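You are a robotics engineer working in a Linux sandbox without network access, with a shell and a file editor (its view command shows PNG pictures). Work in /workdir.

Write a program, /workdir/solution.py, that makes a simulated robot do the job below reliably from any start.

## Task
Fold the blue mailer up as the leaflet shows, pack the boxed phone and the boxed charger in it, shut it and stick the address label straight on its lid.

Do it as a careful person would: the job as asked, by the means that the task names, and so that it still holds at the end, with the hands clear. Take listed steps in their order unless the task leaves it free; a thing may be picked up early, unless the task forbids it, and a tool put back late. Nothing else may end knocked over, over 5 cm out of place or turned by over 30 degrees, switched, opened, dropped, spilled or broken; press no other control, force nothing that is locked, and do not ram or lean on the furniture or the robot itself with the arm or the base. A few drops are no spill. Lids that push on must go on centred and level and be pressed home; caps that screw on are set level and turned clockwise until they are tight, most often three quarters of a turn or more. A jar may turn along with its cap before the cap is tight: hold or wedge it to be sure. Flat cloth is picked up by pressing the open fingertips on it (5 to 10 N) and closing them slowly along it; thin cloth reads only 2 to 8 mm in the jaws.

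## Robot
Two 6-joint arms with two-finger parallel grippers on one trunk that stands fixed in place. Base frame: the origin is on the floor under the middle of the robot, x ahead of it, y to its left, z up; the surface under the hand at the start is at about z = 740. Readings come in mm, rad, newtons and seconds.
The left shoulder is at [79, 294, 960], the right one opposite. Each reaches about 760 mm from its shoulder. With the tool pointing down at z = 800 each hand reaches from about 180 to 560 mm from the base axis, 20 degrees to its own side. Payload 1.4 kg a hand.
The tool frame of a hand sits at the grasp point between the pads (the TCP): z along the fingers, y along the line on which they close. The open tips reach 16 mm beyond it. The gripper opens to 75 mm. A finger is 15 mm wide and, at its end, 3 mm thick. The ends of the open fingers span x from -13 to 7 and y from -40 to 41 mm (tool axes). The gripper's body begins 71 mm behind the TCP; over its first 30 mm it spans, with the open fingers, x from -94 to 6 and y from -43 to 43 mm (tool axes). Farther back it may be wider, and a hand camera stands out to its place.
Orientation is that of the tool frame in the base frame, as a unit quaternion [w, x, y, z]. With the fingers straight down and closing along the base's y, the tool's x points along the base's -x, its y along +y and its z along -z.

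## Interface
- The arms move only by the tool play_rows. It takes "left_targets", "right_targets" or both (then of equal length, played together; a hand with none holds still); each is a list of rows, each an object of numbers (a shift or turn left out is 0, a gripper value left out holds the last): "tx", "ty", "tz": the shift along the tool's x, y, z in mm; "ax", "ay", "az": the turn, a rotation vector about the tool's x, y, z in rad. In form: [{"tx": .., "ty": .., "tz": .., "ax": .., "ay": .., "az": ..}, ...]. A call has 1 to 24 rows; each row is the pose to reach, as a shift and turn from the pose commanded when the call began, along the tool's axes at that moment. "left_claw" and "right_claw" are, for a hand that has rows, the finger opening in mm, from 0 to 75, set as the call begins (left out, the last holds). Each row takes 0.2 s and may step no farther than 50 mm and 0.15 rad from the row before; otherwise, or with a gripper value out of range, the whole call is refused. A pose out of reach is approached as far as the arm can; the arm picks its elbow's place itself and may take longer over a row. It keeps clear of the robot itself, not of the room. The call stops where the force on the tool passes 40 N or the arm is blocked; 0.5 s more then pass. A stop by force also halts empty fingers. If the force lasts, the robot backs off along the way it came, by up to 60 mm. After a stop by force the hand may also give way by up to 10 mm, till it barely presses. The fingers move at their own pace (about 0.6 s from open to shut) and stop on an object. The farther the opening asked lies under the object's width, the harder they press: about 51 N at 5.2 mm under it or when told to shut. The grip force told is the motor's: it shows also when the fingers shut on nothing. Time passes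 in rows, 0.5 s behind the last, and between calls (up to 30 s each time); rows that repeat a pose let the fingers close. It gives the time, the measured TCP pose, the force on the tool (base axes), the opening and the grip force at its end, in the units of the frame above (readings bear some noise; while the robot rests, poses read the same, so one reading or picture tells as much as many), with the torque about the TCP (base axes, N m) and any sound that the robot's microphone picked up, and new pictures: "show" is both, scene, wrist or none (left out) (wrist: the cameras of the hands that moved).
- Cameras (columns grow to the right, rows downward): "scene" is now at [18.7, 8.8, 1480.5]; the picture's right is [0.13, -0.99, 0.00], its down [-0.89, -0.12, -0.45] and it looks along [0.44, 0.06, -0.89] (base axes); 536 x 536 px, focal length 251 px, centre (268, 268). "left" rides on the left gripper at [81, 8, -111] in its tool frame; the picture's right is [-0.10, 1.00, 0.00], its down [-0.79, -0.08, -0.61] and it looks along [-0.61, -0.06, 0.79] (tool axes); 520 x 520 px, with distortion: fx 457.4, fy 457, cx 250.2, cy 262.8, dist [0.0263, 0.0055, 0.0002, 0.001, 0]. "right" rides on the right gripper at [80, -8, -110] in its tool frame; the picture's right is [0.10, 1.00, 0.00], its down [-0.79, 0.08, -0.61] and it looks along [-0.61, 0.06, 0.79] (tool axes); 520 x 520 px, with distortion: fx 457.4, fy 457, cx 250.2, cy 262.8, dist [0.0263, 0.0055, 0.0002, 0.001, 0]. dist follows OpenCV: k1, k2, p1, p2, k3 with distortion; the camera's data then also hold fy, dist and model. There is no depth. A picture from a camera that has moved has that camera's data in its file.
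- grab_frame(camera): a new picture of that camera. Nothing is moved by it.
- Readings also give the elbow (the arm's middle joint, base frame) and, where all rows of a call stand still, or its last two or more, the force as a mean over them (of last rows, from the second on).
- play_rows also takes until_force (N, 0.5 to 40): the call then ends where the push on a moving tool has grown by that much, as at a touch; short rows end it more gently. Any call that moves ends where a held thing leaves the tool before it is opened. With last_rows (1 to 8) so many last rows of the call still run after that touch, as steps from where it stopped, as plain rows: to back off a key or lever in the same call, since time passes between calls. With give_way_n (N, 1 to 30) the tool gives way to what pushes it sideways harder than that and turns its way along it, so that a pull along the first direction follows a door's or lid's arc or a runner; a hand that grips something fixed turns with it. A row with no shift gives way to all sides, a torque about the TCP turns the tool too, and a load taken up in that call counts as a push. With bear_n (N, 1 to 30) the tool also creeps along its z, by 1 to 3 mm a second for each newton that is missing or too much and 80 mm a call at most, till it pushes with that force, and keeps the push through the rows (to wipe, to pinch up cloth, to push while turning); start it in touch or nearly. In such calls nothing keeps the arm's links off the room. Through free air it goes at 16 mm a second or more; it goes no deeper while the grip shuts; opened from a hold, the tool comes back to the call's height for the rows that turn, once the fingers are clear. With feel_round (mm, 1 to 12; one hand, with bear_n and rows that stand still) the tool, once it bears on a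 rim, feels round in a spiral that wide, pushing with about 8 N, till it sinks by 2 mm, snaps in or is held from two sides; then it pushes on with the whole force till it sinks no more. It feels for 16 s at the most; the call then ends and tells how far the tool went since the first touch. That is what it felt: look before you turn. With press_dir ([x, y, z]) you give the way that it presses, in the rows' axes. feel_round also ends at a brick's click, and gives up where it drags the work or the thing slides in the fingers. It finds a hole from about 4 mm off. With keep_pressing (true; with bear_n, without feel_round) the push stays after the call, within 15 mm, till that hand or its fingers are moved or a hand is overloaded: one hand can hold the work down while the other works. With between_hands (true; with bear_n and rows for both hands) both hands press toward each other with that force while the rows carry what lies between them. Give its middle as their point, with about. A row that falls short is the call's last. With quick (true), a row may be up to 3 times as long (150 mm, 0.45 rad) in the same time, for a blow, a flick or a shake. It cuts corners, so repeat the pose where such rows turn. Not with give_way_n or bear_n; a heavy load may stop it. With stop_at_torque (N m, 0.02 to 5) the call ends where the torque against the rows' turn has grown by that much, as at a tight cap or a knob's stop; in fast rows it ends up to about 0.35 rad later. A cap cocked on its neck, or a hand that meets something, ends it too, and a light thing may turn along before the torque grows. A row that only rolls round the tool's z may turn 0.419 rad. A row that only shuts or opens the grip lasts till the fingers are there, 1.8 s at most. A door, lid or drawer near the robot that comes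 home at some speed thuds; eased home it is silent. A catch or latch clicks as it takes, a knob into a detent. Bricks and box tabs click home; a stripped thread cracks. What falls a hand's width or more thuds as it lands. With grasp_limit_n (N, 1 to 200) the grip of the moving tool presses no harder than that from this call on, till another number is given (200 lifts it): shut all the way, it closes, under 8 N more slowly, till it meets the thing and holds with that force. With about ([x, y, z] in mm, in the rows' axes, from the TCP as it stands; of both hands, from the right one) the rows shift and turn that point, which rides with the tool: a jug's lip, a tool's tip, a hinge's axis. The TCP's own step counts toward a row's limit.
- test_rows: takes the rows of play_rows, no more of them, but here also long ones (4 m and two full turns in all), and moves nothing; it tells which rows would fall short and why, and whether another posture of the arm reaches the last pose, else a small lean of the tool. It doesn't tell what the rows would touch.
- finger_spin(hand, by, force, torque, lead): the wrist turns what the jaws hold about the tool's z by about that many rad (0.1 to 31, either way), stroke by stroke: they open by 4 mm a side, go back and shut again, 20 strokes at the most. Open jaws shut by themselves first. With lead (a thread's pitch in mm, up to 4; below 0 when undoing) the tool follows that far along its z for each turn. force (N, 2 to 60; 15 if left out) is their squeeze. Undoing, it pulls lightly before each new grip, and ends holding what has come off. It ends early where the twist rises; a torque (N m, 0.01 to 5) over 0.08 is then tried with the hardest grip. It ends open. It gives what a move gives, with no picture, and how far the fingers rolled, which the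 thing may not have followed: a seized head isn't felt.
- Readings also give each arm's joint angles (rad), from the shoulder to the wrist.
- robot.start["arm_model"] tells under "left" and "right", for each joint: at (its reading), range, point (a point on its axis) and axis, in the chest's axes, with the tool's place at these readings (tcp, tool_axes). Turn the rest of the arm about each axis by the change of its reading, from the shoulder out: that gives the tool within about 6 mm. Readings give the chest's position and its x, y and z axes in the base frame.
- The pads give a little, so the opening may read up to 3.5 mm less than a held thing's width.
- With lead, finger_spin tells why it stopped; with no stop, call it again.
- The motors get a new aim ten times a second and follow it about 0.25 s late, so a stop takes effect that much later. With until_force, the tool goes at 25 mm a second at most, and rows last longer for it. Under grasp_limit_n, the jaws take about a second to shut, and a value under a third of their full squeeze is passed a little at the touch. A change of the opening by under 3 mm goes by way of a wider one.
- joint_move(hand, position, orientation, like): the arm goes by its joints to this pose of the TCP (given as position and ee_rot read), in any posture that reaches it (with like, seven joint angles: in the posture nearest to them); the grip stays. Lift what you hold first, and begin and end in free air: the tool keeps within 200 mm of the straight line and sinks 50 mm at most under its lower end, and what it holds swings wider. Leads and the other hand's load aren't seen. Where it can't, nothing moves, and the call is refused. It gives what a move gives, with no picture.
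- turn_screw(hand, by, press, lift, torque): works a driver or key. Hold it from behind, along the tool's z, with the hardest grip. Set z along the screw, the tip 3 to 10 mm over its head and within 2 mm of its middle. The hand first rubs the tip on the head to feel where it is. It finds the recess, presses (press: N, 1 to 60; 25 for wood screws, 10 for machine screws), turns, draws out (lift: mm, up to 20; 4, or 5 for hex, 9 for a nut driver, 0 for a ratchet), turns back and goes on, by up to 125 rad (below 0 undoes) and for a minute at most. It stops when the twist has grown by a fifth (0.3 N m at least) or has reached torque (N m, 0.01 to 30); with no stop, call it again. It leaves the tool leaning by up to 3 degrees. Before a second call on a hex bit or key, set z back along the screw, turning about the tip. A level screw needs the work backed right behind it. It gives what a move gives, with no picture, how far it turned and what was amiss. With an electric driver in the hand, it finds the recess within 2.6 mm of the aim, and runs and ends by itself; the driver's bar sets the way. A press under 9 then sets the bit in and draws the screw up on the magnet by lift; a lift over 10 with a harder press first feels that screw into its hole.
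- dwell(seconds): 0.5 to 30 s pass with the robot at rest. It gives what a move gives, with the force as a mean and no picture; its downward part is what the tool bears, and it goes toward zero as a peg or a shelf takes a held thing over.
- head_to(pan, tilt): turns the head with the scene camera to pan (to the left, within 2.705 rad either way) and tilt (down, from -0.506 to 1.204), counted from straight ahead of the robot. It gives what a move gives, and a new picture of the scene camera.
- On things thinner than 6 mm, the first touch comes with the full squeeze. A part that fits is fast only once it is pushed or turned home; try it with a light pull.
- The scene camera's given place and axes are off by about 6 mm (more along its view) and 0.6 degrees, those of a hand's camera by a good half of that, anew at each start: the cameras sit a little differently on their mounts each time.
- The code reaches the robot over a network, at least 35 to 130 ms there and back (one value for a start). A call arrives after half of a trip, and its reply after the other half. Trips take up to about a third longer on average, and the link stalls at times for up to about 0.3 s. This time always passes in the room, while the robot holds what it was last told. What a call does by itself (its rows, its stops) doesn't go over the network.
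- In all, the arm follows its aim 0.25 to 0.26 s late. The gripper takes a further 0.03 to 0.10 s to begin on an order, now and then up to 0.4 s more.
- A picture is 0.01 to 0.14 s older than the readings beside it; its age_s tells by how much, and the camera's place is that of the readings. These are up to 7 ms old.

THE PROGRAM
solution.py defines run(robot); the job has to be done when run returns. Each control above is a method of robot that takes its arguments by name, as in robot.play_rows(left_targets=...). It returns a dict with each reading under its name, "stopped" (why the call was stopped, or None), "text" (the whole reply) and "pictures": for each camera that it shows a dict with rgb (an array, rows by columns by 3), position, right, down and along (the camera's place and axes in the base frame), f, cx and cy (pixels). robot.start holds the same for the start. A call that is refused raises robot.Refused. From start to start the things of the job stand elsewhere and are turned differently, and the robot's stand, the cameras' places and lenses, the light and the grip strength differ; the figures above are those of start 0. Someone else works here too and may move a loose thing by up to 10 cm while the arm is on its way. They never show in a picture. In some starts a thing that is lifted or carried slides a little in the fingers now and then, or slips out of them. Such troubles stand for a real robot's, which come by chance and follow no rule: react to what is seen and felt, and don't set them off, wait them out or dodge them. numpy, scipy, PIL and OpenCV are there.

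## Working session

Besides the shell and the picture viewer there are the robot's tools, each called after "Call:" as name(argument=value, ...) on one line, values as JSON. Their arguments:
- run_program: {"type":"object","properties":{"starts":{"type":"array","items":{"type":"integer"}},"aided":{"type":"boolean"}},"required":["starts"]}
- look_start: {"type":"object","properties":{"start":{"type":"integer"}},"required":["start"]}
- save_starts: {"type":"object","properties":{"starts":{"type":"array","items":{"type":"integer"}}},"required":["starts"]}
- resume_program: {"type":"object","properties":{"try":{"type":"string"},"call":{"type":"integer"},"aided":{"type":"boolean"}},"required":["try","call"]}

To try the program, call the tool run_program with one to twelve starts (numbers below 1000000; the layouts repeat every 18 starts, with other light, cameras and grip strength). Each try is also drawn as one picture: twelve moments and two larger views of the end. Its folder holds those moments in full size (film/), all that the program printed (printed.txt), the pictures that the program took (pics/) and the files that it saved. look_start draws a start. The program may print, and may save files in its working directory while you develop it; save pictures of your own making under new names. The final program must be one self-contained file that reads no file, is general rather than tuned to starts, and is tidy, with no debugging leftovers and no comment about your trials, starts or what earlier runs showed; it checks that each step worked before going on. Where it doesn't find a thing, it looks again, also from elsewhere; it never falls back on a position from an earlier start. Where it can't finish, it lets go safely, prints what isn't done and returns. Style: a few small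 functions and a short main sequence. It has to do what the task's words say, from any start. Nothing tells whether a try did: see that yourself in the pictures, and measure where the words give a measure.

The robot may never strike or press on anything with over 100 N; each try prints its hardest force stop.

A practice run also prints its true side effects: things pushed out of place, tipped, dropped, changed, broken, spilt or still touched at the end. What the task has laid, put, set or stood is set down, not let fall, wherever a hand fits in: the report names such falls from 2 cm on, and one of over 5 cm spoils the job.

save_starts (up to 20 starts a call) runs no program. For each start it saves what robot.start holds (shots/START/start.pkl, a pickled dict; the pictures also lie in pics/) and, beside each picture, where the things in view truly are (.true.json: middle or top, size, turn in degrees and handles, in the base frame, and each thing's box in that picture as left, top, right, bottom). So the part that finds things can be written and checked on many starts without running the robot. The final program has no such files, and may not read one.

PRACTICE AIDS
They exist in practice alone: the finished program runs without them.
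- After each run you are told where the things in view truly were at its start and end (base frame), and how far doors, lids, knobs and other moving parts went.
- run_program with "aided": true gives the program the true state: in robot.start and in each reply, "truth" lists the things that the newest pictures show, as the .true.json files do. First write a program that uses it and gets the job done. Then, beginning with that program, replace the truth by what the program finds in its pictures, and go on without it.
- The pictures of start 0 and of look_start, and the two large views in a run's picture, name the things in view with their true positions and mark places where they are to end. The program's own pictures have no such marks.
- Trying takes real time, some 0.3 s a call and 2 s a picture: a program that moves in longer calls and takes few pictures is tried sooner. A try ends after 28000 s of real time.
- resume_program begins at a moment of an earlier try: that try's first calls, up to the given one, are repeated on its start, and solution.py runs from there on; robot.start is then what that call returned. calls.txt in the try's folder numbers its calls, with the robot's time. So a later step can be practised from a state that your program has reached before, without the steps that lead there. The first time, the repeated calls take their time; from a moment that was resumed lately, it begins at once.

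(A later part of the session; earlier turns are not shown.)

```bash
cd /workdir; ls; wc -l src/*
```

```text
dev
pics
runs
shots
solution.py
src
start0
v
      0 src/__pycache__
    323 src/p1_arm.py
    238 src/p2_world.py
    446 src/p3_see.py
    466 src/p4_fold.py
    208 src/p5_pack.py
    171 src/p6_main.py
   1852 total
```

```bash
cd /workdir; cat src/p4_fold.py
```

```text
# ---------------------------------------------------------------- holding and sliding

# Where one hand pins the mailer while the other works on its left: pose, jaws, wrench, and the height to come down from.
HOLDS = {'far wall': (at([0, -205, 3], tilt(90, 0, -30)), 66, [0, 0, -28, 0, 336, 0], 30),
         'base': (at([-10, -38, 4], tilt(90, -5, -30)), 0, [0, 3, -21], 85),
         'goods': (at([-8, -18, 42], tilt(90, -20, -30)), 0, [0, 0, -20], 50),
         'wall': (at([-10, -89.5, 66], tilt(0, 0, -35)), 0, [0, 0, -24], 30)}


def hold(cell, side, spot):
    """Pin the mailer with the hand of the other side, and return the hand of this side for the work."""
    if cell.held != (HAND[-side], spot):
        release(cell)
        T, jaws, push, height = HOLDS[spot]
        holder = Hand(cell, HAND[-side], side)
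        approach(holder, shift(T, z=height), jaws)
        holder.press(T, push, within=6 + jaws / 10)
        cell.held = holder.name, spot
    return Hand(cell, HAND[side], side)


def release(cell):
    if cell.held:
        (hand, spot), cell.held = cell.held, None
        Hand(cell, hand).lift(HOLDS[spot][3])
        stand_by(cell, hand)


def two_tips(R, gape, first, second):
    """The wrench when the fingertip on the tool's +y side and the other one exert these forces."""
    return np.r_[np.add(first, second), np.cross(R[:, 1] * gape / 2, np.subtract(first, second))]


def side_touch(cell, side, point, target):
    """How easily, and in what pose, a hand puts its shut fingertips to a point on its side of the mailer and goes along to target."""
    space, flip, best = Space(cell, HAND[side], 0), np.diag([1, side, 1, 1]), (-np.inf, None)
    space.other = space.other + 1000 * np.r_[Z, 0]
    options = [(abs(yaw) / 30 + abs(to_x) / 10 + abs(to_y - 10 - point[2] * .7) / 10, at(point, tilt(yaw, to_x, to_y)))
               for yaw, to_x, to_y in product((0, -45, 45, -90, 90), (0, -15, 15, 30), (0, 10, 25))]
    for cost, T in sorted(options, key=lambda option: option[0]):
        if 8 - cost > best[0]:
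            near = flip @ shift(T, 0, 14, 14) @ flip
            ease = min(8, space.ease([cell.mailer.pose @ near]), space.ease([target @ near], fixed=True))
            best = max(best, (ease - cost, T), key=lambda option: option[0])
    return best


def clamp(cell, target):
    """The best pair of hand poses for taking the mailer by its side edges, by its flat ears, or by its finished sides."""
    shifts, options = (0, 15, -15) if cell.seated else (0, 30, -30), []
    for x, y in [(x, 226) for x in shifts] + [(x, 140) for x in (-80, 80) if max(cell.angles['front'], cell.angles['back']) < 5]:
        eases, poses = zip(*(side_touch(cell, side, [x, 98, 22] if side in cell.seated else [x, y, 0], target) for side in (1, -1)))
        options.append((min(eases) - abs(x) / 25, poses))
    return zip((Hand(cell, HAND[side], side) for side in (1, -1)), max(options, key=lambda option: option[0])[1])


def slide_mailer(cell, target):
    """Take the mailer between the fingertips of both hands and slide it over the table to the pose target."""
    def together(path, **options):
        cell.move({hand.name: hand.path(*path(T, -1.5 * Z * (T[2, 3] < 25), hand.flip @ way @ hand.flip)) for hand, T in touches}, **options)

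    def carried_by(T, down, D):
        along = apply(D, T[:3, 3]) - T[:3, 3]
        rub = down + .6 * down[2] * -along / (np.linalg.norm(along) + 3)
        return [(blend(np.eye(4), D, t) @ T, rub - 3 * blend(np.eye(4), D, t)[:3, 1]) for t in (.05, .25, .5, .75, 1)]

    touches, way = list(clamp(cell, target)), inv(cell.mailer.pose) @ target
    for hand, T in touches:
        approach(hand, shift(T, 0, 14, 20), 0)
    together(lambda T, down, D: [shift(T, 0, 14, 6)], settle=1)
    together(lambda T, down, D: [(shift(T, 0, 13, -1), down), (shift(T, z=-1), down - Y), (T, down - 3 * Y)], step=4)
    together(carried_by, step=12, hold=1)
    for _ in range(2):
        cell.move({name: [(arm.goal, arm.wrench + np.r_[(arm.goal - arm.pose)[:2, 3] / 5, 0, NIL])] for name, arm in cell.arms.items()}, hold=1)
    cell.mailer.pose = target
    together(lambda T, down, D: [(T, down), shift(T, 0, 14, 2), shift(T, 0, 18, 25)], step=8)


# ---------------------------------------------------------------- front and back wall

def round_crease(crease, way, angle, along, off=0.):
    """The point so far along a panel that stands at this angle, and so far off its outer face."""
    c, s = np.cos(np.radians(angle)), np.sin(np.radians(angle))
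    return crease + along * (c * way + s * Z) + off * (s * way - c * Z)


def bear_down(hand, way):
    """Press an overfolded wall on, so that it springs back no farther than upright."""
    for ahead, down, rows in ((4, 4.5, 0), (4.5, 8.5, 0), (6, 14, 0), (7.5, 19, 0), (8, 23, 3)):
        hand.go((at(hand.tip(), hand.goal[:3, :3]), [way * ahead, 0, -down]), step=7, hold=rows)


def pry_front(cell):
    """One fingertip pins the base behind the crease while the other levers the front wall up by its edge."""
    def lever(point, lean, gape, pin=0, lift=0):
        R = tilt(-90, lean)
        return at(point, R, gape / 2), two_tips(R, 63, -(pin + lift) * Z, lift * turn(Y, lean) @ Z)

    def pivot():
        return np.r_[hand.tip(hand.arm.width / 2)[:2], 3]

    hand, start = Hand(cell, 'left'), np.radians(cell.angles['front'])
    edge = np.array([-51.6 - 63 * np.cos(start), -35 if heading(cell.mailer.pose) > 9 else 45, 3])
    T, push = lever(edge + 70.5 * X, -3.5, 75, 21, -4)
    if not cell.held:
        park(cell, 'right')
    approach(hand, shift(T, z=25), 75)
    hand.press(T, push)
    for jaws in (58, 56.7, 55.4):
        if jaws == 58 or hand.arm.grip < 8:
            hand.go(lever(edge + 64 * X, -3.5, 64, 21, -4), jaws=jaws * np.cos(.8 * start), grip=25, hold=9)
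    hand.go(lever(pivot(), 1, hand.arm.width, 18, 1), lever(pivot(), 14, hand.arm.width, 14, 8), step=4)
    point, gape = pivot(), hand.arm.width
    lean = 36 if gape > 49 else 14
    hand.go(lever(point, lean, gape, 11, 6.4), jaws=43, grip=24, step=6)
    hand.go(lever(point + Z, lean, hand.arm.width + 6), jaws=hand.arm.width + 6)
    hand.go(lever(point + 8 * Z, lean, 70), lever(point + 70 * Z, 20, 70), jaws=70, step=12)


# By the back wall's angle: the fingertip along it, to the left and off it; the hand's tilt; the push across, along and to the right.
BACK_SWEEP = ((12, 178, 54, 20, 0, -20, 45, .1, 0, .2), (28, 178, 46, 20, 0, -18, 58, .8, 0, .7),
              (45, 178, 44, 15, 0, -8, 58, 1, 0, .5), (65, 178, 46, 10, 0, 0, 52, 1, 0, .2),
              (88, 170, 45, 7, 10, 5, 42, 1, .5, 0), (105, 145, 30, 6, 55, 14, 28, 1, 1, 0),
              (120, 90, 20, 5, 70, 18, 20, 1, 1.5, 0), (135, 58, 20, 5, 70, 12, 15, 1, 1.5, 0))


def behind_lid(angle, effort=1.):
    along, y, off, yaw, to_x, to_y, across, inward, right = lookup(angle, BACK_SWEEP)
    return (at(round_crease([51.6, y, 1.5], X, angle, along, off), tilt(yaw, to_x, to_y)),
            effort * (round_crease(NIL, X, angle, -inward, -400 / along * across) - right * Y))


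def raise_back(cell):
    """Press on the started front wall, which rocks the lid off the table; reach under it and swing it up."""
    def rocker(x, lean, jaw, front, rear):
        R = turn(Y, lean) @ tilt(90, 0, -15)
        return at([x, 0, 3], R, jaw), two_tips(R, 74, -front * Z, -rear * Z)

    release(cell)
    holder, hand = Hand(cell, 'right'), Hand(cell, 'left')
    T, push = rocker(-99, -14, 37.5, 7, 0)
    approach(holder, shift(T, z=25), 75)
    holder.go(shift(T, z=25), settle=1)
    holder.go(T, (T, push), step=5)
    hand.travel(at(round_crease([51.6, 105, 1.5], X, 12, 180, 28), tilt(0, -25, 30)), 0)
    hand.go(hand.goal, settle=1)
    hand.go(behind_lid(12, 0), step=12)
    holder.go(rocker(-99, -4, 37.5, 7, 2), rocker(-25, 6, -37.5, 0, 22), step=3)
    hand.go(*map(behind_lid, (28, 45, 65, 88)), step=12, hold=1)
    hand.go(behind_lid(65, .4), behind_lid(45, 0), behind_lid(35, 0), step=15)
    cell.angles['back'] = 39
    holder.lift()
    T, jaws, push, height = HOLDS['far wall']
    holder.travel(shift(T, z=height), jaws)
    cell.mailer.pose = track(cell, [View(cell, 'scene'), View(cell, 'right')], ENDS)[0]
    holder.press(T, push, within=13)
    cell.held = 'right', 'far wall'


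def at_front(point, lean, jaw=0):
    """The tool frame that puts the lower corner of a fingertip on a point, with the jaws across the front wall."""
    R = turn(Y, lean) @ tilt(-90, 0, 30)
    return at(point - 6 * R[:, 0], R, jaw)


def on_front(angle, along, off=0., y=10):
    return round_crease([-51.6, y, 1.5], -X, angle, along, off)


def fork_front(hand, start):
    """Take the started front wall between the closing fingers, turn it in over the base and let it back."""
    def fork(angle):
        lean = -3 * (90 - angle) / (90 - start)
        slant = np.radians(angle - lean)
        point = on_front(angle, 63, 1.5) - depth * turn(Y, lean) @ Z
        return at_front(point, lean, -min(gape - 8, (depth * np.cos(slant) + 3) / np.sin(slant)) / 2), [0, 0, -5, 0, 200, 0]

    edge, inner = on_front(start, 63, 1.5), on_front(start, max(10, 63 - 22 / np.sin(np.radians(start))), -1.5)
    gape = inner[0] - edge[0] + 8
    depth = edge[2] - inner[2] - 2 + .05 * gape
    hand.travel(shift(at_front(inner, -3, gape / 2), z=30), gape)
    hand.press(at_front(inner, -3, gape / 2), -5 * Z)
    hand.go((fork(start)[0], -6 * Z), jaws=0, grip=25, hold=5)
    for angles in ((35, 45), (60, 75, 90)):
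        hand.go(*[fork(max(angle, start)) for angle in angles], step=5.5)
    hand.go(*[(at_front(on_front(90 + lean, 63 - depth), lean), [0, 0, -6, 0, 200, 0]) for lean in (10, 20, 36)], jaws=0, grip=50, step=8)
    hand.go((at_front(on_front(115, 38, 2), 22, -12.5), [1, 0, -1]), jaws=25, step=6, hold=1)
    hand.go(*[at_front(on_front(*spot), lean, -12.5) for *spot, lean in ((100, 38, 2, 10, 10), (75, 42, 3, 14, 0), (52, 52, 4, 22, 0))], step=10)


def fold_front(cell):
    """Bring the front wall up, sweep it in over the base and press it down."""
    hand, start = hold(cell, 1, 'far wall'), max(cell.angles['front'], 15)
    if start < 45:
        fork_front(hand, start)
    else:
        T = at_front(on_front(start - 12, 52, 4, 22), 0, -12.5)
        hand.travel(shift(T, z=40), 25)
        hand.go(T, step=12)
    hand.go(hand.goal, settle=1)
    hand.go(*[(at_front(on_front(angle, 54, 2, 22), lean, -12.5), [ahead, 0, -down])
              for angle, lean, ahead, down in ((72, 0, .5, 0), (92, 3, 1, .5), (110, 5, 1.3, 1.3), (128, 5, 1.5, 3))], step=8)
    bear_down(hand, 1)
    hand.go(*[shift(hand.pose, x, 0, z) for x, z in ((0, 0), (-14, 14), (-38, 24), (-62, 28), (-58, 70))], step=12)


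def fold_back(cell):
    """Swing the lid over the base and press the back wall down."""
    hand, start = hold(cell, 1, 'far wall'), min(cell.angles['back'], 85)
    hand.travel(shift(behind_lid(start - 6)[0], y=62), 0)
    hand.go(behind_lid(start - 6, 0), step=15)
    hand.go(*[behind_lid(angle) for angle in (45, 65, 88, 105, 115) if angle > start], step=12)
    hand.go(behind_lid(120, .7), (behind_lid(135)[0], [-1.5, 0, -2.5]), step=7)
    bear_down(hand, -1)
    hand.go(hand.pose)
    hand.go(*[behind_lid(angle, 0) for angle in (135, 120, 105, 88)], shift(behind_lid(88)[0], 25), step=20)


# ---------------------------------------------------------------- ears and side walls

# By an ear's angle: that of its wall, which gives way, and the hand's tilt at the back and at the front.
EAR_SWEEP = ((-34, 78, 20, 15, 42, 60, -22, 37), (-12, 78, 20, 15, 44, 60, -22, 38), (15, 80, 20, 10, 45, 60, -24, 40),
             (45, 80, 20, 0, 47, 60, -25, 40), (70, 78, 20, -10, 48, 60, -25, 40), (95, 74, 20, -15, 50, 60, -24, 40),
             (120, 68, 20, -20, 50, 60, -20, 40), (140, 63, 20, -25, 50, 60, -15, 40), (155, 60, 20, -25, 50, 60, -13, 40),
             (168, 58, 20, -25, 50, 60, -13, 40))


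def fold_ear(cell, wall, side):
    """Sweep an ear round with the shut fingertips, nearly onto its wall."""
    right_wall(cell, wall, side)
    hand, end, ear, path = hold(cell, side, 'base'), ENDS[wall], (wall + ' ear', 1), []
    for angle, leaning, *tilts in EAR_SWEEP:
        panel = folded({wall: leaning, ear: angle})[ear]
        T = at(apply(panel, [end * 69, 125 if angle < 80 else 123, -6]), tilt(*tilts[:3] if end > 0 else tilts[3:]))
        path.append((shift(T, z=max(0, 20 - apply(T, 16 * Z)[2])), 1.4 * (angle > 0) * panel[:3, 2]))
    hand.travel(shift(path[0][0], 0, 35, 15), 0)
    hand.go(path[0], step=12, settle=1)
    hand.go(path[1], step=8)
    for T, push in path[2:6]:
        hand.follow(T, push, within=6)
    hand.go(*path[6:], step=6)
    hand.go(*[shift(hand.goal, -end * x, y, z) for x, y, z in (NIL, (25, -3, 8), (40, 20, 45))], step=20)
    cell.angles.update({wall: 60, (wall + ' ear', side): 85})
    right_wall(cell, wall, side)


def right_wall(cell, wall, side, least=73):
    """Bring a wall that was pushed out upright again, the back one by the lid's wing."""
    if cell.angles[wall] < least:
        hand, end = hold(cell, side, 'base'), ENDS[wall]
        T = at([54, 122, 122], tilt(0, -14, 20)) if end > 0 else at([-64, 60, 48], tilt(30, -10, 25))
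        hand.travel(shift(T, end * (20 + T[2, 3] / 45 * (90 - cell.angles[wall])), 2), 0)
        hand.go((T, -1.5 * end * X), step=12)
        hand.go(shift(T, 18 * end, 2), shift(T, 18 * end, 40, 15), step=20)
        cell.angles[wall] = 83


def squeeze(hand, T, back, grip):
    """Shut the jaws on a flap and its wall, and let the flap spring back toward x by back."""
    hand.go(T, jaws=0, grip=grip, step=4, hold=9)
    hand.go(shift(T, back), jaws=44, hold=2)


def start_side(hand):
    """Push along the inner wall and lift its far edge by the friction of one pad, until its crease has given."""
    def edge(angle, inward, up):
        return at(round_crease([-27, 160, 0], Y, angle, 63.3), tilt(0, 0, 9), 15), round_crease(NIL, Y, angle, -inward, -up)

    def swung():
        _, y, z = hand.tip(15) - crease
        return np.degrees(np.arctan2(z, y)), np.hypot(y, z)

    T = edge(0, 0, 0)[0]
    for push in (9.5, 10.5, 8.5, 11.5):
        hand.travel(shift(T, 0, 12, 25), 30)
        hand.go(shift(T, 0, 12, 6), step=12, settle=1)
        hand.go((shift(T, 0, 12, -1), -4 * Z), (T, [0, -3, -4]), (T, [0, -push, -4]), (T, [0, -push, -1]), step=4)
        crease = hand.tip(15) - [0, 63.3, 1.5]
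        hand.go(edge(6, push, 1), edge(16, push, 1.8), edge(28, min(push, 9.5), 2.3), edge(42, 8.3, 2), step=5)
        for angle in range(46, 72, 4):
            if swung()[0] < 45.5:
                hand.go(edge(angle, 7.5, 1.9), step=5)
        lifted = swung()[1] > 55
        hand.go(hand.pose, shift(hand.pose, 0, 12, 16), step=12)
        if lifted:
            return
    raise Trouble('the side does not come off the table')


# Paths of the pushing fingertip at a side: its place (y, z), the hand's lean, and the push (y, z).
BY_EDGE = ((225, 4, -8, 10, -4, .3), (221, 25, -12, 10, -3.6, .3), (208, 45, -16, 11, -2.8, .3), (191, 62, -21, 13, -2.2, .3),
           (176, 75, -25, 16, -2, .3), (156, 90, -25, 20, -1.8, .3), (135, 102, -25, 22, -1.7, 0), (112, 109, -25, 24, -1.6, -.3),
           (95, 111, -25, 24, -1.5, -.5), (122, 102, -25, 27, -.5, 0), (140, 82, -25, 30, 0, 0))
BY_CREASE = ((178, 4, -20, 36, 0, 0), (163, 6, -20, 36, -3, .5), (160, 22, -22, 35, -3, 1.5), (152, 40, -25, 33, -2.5, 1.5))
UPRIGHT = ((141, 64, -25, 30, 0, 0), (124, 75, -25, 27, -1, .3), (108, 81, -25, 22, -1.5, .3), (93, 82.5, -25, 18, -2, 0))
TAKE_AGAIN = ((102, 110, -25, 30, 0, 0), (102, 78, -25, 30, 0, 0), (45, 77, -25, 30, -2, 0))
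ROLL_DOWN = ((70, 52, -25, 12, 0, -4), (68, 42, -25, 8, 0, -3), (68, 32, -25, 5, .5, -2))


def side_path(rows, gape):
    return [(at([-16, y, z], tilt(0, to_x, to_y), -gape / 2), [0, *push]) for y, z, to_x, to_y, *push in rows]


def raise_side(hand, rows):
    """Reach under a started side and swing it up; then set the inner finger just above its top and push it upright."""
    path = side_path(rows, 0)
    hand.travel(shift(path[0][0], 0, 14, 20), 0)
    hand.go(shift(path[0][0], y=10), step=12, settle=1)
    hand.go(path[0], step=3)
    hand.go(*path[1:], step=10)
    path = side_path(UPRIGHT, 40)
    hand.go(path[0], jaws=40, step=12, settle=1)
    hand.go(*path[1:], step=8, hold=1)


def bend_top(hand):
    """Roll the inner wall over with the inner finger, which bears so close to the top crease that this one gives."""
    def finger(angle, force):
        return at(round_crease(crease, Y, angle, 18), tilt(0, -25, 18), -20), round_crease(NIL, Y, angle, -force / 8, -force)

    crease, force, last = np.array([-16, 95.5, 64.6]), 3, 180
    for _ in range(16):
        _, y, z = hand.tip(-20) - crease
        angle = max(105, np.degrees(np.arctan2(z, y)) % 360)
        if angle > 200:
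            break
        force, last = min(force + 2 * (angle < last + 6), 12), angle
        if angle < 135 and force > 5 and not 14.5 < np.hypot(y, z) < 23:
            hand.go(shift(finger(90, 0)[0], 0, 12, -1), step=8, settle=1)
            force = 5
        hand.go(finger(angle + 7, force), step=4)


def fold_side(cell, side):
    """Raise the outer wall and fold the inner wall over the ears; a side that has sprung back is taken between both fingers."""
    for wall in ENDS:
        right_wall(cell, wall, side, 73 if cell.seated else 90)
    hand, (outer, top, inner) = hold(cell, side, 'base'), (cell.angles[name, side] for name in SIDE_PARTS)
    if outer > 30 and top + inner > 60:
        path = side_path(TAKE_AGAIN, 60)
        hand.travel(path[0][0], 60)
        hand.go(*path[1:], step=8)
        hand.go(*side_path([(61, 67, -25, 30, -1.5, 0)], 40), jaws=40, step=8, hold=1)
    else:
        if outer + (top + inner) / 2 < 6:
            start_side(hand)
        raise_side(hand, BY_CREASE if top + inner > 35 else BY_EDGE)
        bend_top(hand)
    hand.go(*side_path(ROLL_DOWN, 40), step=6)
    hand.go(at([-20, 84, 26], tilt(0, -20)), jaws=24, step=4, hold=1)
    seat_wall(hand, side)


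def seat_wall(hand, side):
    """Pinch the doubled wall and drag its inner half down until the tab clicks into the base."""
    cell, T, drag = hand.cell, at([-29, 90, 30], tilt(0, -11)), [4, 0, -26]
    cell.heard = ''
    for _ in range(3):
        hand.go(shift(T, z=-9), jaws=22, step=4)
        hand.go((T, 3 * Z), jaws=7.5, step=4, hold=3)
        if not 10.8 < hand.arm.width < 20:
            break
    for grip in (17, 15, 19, 16, 21, 14, 18, 20, 16, 18) * (8.7 < hand.arm.width < 20 or hand.arm.grip > 8):
        if 'click' in cell.heard:
            break
        hand.go(T, jaws=14, hold=2)
        hand.go(T, jaws=0, grip=grip, hold=6)
        if hand.arm.grip < 25:
            hand.go((T, drag), (shift(T, z=-6), drag), step=3, hold=2)
            hand.go(hand.pose)
    hand.go(hand.pose, jaws=max(22, min(hand.arm.width + 10, 75)), hold=1)
    hand.go(shift(T, -8, 0, 48), step=25)
    if 'click' in cell.heard:
        cell.seated.add(side)
        cell.angles.update({(name, side): angle for name, angle in SEATED.items()})
        hand.go(at([-14, 90, 80], tilt(0, -20)), jaws=0, step=15)
        hand.press(at([-14, 90, 68], tilt(0, -20)), -22 * Z)
        hand.lift()


# ---------------------------------------------------------------- the lid

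def fold_wing(cell, side):
    """Sweep the wing round with the rear finger, then squeeze it flat against the lid."""
    def sweep(angle):
        x, along, push = lookup(angle, ((-30, 62, 38, 0), (0, 54, 38, 1.2), (20, 45, 38, 2.2), (60, 45, 37, 2.2),
                                        (100, 49, 36, 2.2), (140, 50, 34, 1.8)))
        swung = turn(Z, angle)
        return at([x, 82.5, 108] + swung @ [5, along, 0], R, -31), -push * swung[:, 0]

    hand, R = hold(cell, side, 'goods'), tilt(-90, 0, 50)
    hand.travel(shift(sweep(-28)[0], 0, 60, 25), 62)
    hand.go(sweep(-28)[0], step=15, settle=1)
    for angles in ((0, 15, 30), (45, 60), (80, 100), (120, 140)):
        hand.go(*map(sweep, angles), step=7)
    squeeze(hand, at([51, 58, 108], R), -14, 30)
    hand.go(hand.goal @ frame(p=-75 * Z), step=15)


def fold_tuck(cell):
    """Pinch the flap at the top of the upright lid and roll it forward."""
    def pinch(tuck, back, lid, push):
        T = folded({'back': back, 'lid': lid, 'tuck': tuck})['tuck'] @ at([249, -35, 1.5], R)
        return T, [push, 0, 0, 0, -150 * (push > 0), 0]

    hold(cell, -1, 'wall')
    hand, fingers = Hand(cell, 'right'), np.array([-1, 1, 0]) / np.sqrt(2)
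    R, start = np.c_[np.cross(Z, fingers), Z, fingers], np.clip(cell.angles['tuck'], 0, 45)
    T = pinch(start, 87, 0, 0)[0]
    hand.travel(shift(T, 0, -60, 35), 50)
    hand.go(T, step=15, settle=1)
    hand.go(T, jaws=0, grip=45, hold=4)
    hand.go(pinch(max(start, 20), 85, -2, .7), pinch(50, 83, -6, 1.5), step=8)
    hand.go(pinch(75, 83, -9, 2), pinch(98, 83, -12, 2), step=8)
    hand.go(pinch(75, 86, -3, 0), pinch(55, 90, 0, 0), step=10)
    hand.go(hand.goal, jaws=40, hold=2)
    hand.go(hand.goal @ frame(p=-50 * Z), step=15)


def shut_lid(cell):
    """Swing the lid down from behind, curl its flap in with the front finger, and steer the flap into the box."""
    def panels(lid, tuck=0):
        return folded({'back': 91, 'lid': lid - 1, 'tuck': tuck})

    def on_lid(lid, lean, gape, to_y=-27):
        return at(apply(panels(lid)['lid'], [198, 38, -1.5]), tilt(90, -lean, to_y), -gape / 2)

    def on_both(lid, tuck, along):
        span = apply(panels(lid)['lid'], [198, 38, -1.5]) - apply(panels(lid, tuck)['tuck'], [215 + along, 38, -.5])
        return on_lid(lid, np.degrees(np.arctan2(span[2], span[0])), np.linalg.norm(span)), np.linalg.norm(span)

    def shove(lid, force):
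        return force * panels(lid)['lid'][:3, 2]

    hold(cell, -1, 'wall')
    hand, start = Hand(cell, 'right'), np.clip(cell.angles['lid'] + cell.angles['back'] - 90, 0, 50)
    hand.travel(on_lid(start - 24, 10, 0, -30), 0)
    hand.go(hand.goal, settle=1)
    hand.go(*[(on_lid(lid, lean, 0), shove(lid, force)) for lid, lean, force in ((0, 8, 1), (15, 5, 2.5), (30, 0, 2.8), (40, -8, 2.5))
              if lid >= min(start, 40)], step=10)
    push = hand.follow(on_lid(40, -10, 28), shove(40, 1.5), tries=1, jaws=28)
    push = hand.follow(on_lid(40, -10, 54), push, jaws=54)
    for tuck, along in ((58, 42), (70, 41), (82, 40), (94, 39), (106, 38), (116, 36)):
        T, gape = on_both(42, tuck, along)
        push = hand.follow(T, push + .8 * panels(42, tuck)['tuck'][:3, 2], jaws=gape)
    for lid in (50, 58, 65):
        push = hand.follow(on_both(lid, 116, 36)[0], push)
    T, gape = on_both(71, 113, 29)
    hand.follow(T, push, jaws=gape)
    hand.go((on_lid(73, 30, 46), shove(73, 2.8) + 1.5 * X), jaws=46, step=8)
    hand.go((on_lid(75, 5, 60), shove(75, 3)), jaws=60, step=8)
    hand.go((on_lid(82, 0, 60), shove(82, 4)), (on_lid(90, -3, 60, -35), shove(90, 6)), step=6)
    hand.go((hand.goal, shove(90, 12)), step=4, hold=2)
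    hand.lift(40)


def square_lid(cell):
    """Press on the shut lid and draw it toward the front, until the back wall stands upright."""
    hold(cell, -1, 'wall')
    hand, T = Hand(cell, 'right'), at([10, 0, LID_TOP], tilt(90, 0, -30))
    hand.travel(shift(T, z=25), 0)
    hand.press(T, [-3, 0, -10])
    hand.go((shift(T, -5), [-7, 0, -13]), step=2, hold=2)
    hand.lift()
```

```bash
cd /workdir; cat dev/x_seat.py
```

```text
START = int(os.getcwd().split('start')[-1].split('_')[0]) if 'start' in os.getcwd() else 0
_bend_top = bend_top
def bend_top(hand):
    if START not in DEGRADE: return _bend_top(hand)
    hand.go(*side_path(((100, 100, -25, 20, -1, 0), (84, 100, -25, 20, -2, 0), (70, 92, -25, 20, -2, -2), (62, 75, -25, 20, -1, -3), (62, 62, -25, 18, 0, -3)), 40), step=8)
def seat_wall(hand, side):
    cell, T = hand.cell, at([-29, 90, 30], tilt(0, -11))
    cell.heard = ''
    for _ in range(3):
        hand.go(shift(T, z=-9), jaws=22, step=4)
        hand.go((shift(T, z=-5), 3 * Z), jaws=10.5, step=4, hold=3)
        if not 12.5 < hand.arm.width < 20:
            break
    for jaws, grip, out, down in ((10.5, 200, 8, 18), (10.5, 200, 12, 22), (11.5, 200, 16, 23), (0, 7.5, 12, 24), (9.7, 200, 14, 24), (0, 7.5, 16, 24), (0, 12, 12, 24), (0, 17, 12, 24), (0, 17, 6, 26), (0, 7.5, 6, 26)):
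        if 'click' in cell.heard: break
        P = shift(T, z=-4)
        hand.go(P, jaws=15, hold=2)
        hand.go(P, jaws=jaws, grip=grip, hold=6)
        drag = np.array([4, out, -down, 24 * out, 0, 0])
        log('   DRAG', jaws, grip, out, down)
        hand.go((P, drag * [0, 1, 0, 1, 0, 0]), step=3)
        hand.go((P, drag), (shift(P, z=-4), drag), step=3, hold=2)
        hand.go(hand.pose)
    hand.go(hand.pose, jaws=max(22, min(hand.arm.width + 10, 75)), hold=1)
    hand.go(shift(T, -8, 0, 48), step=25)
    if 'click' in cell.heard:
        cell.seated.add(side)
        cell.angles.update({(name, side): angle for name, angle in SEATED.items()})
        hand.go(at([-14, 90, 80], tilt(0, -20)), jaws=0, step=15)
        hand.press(at([-14, 90, 68], tilt(0, -20)), -22 * Z)
        hand.lift()
```

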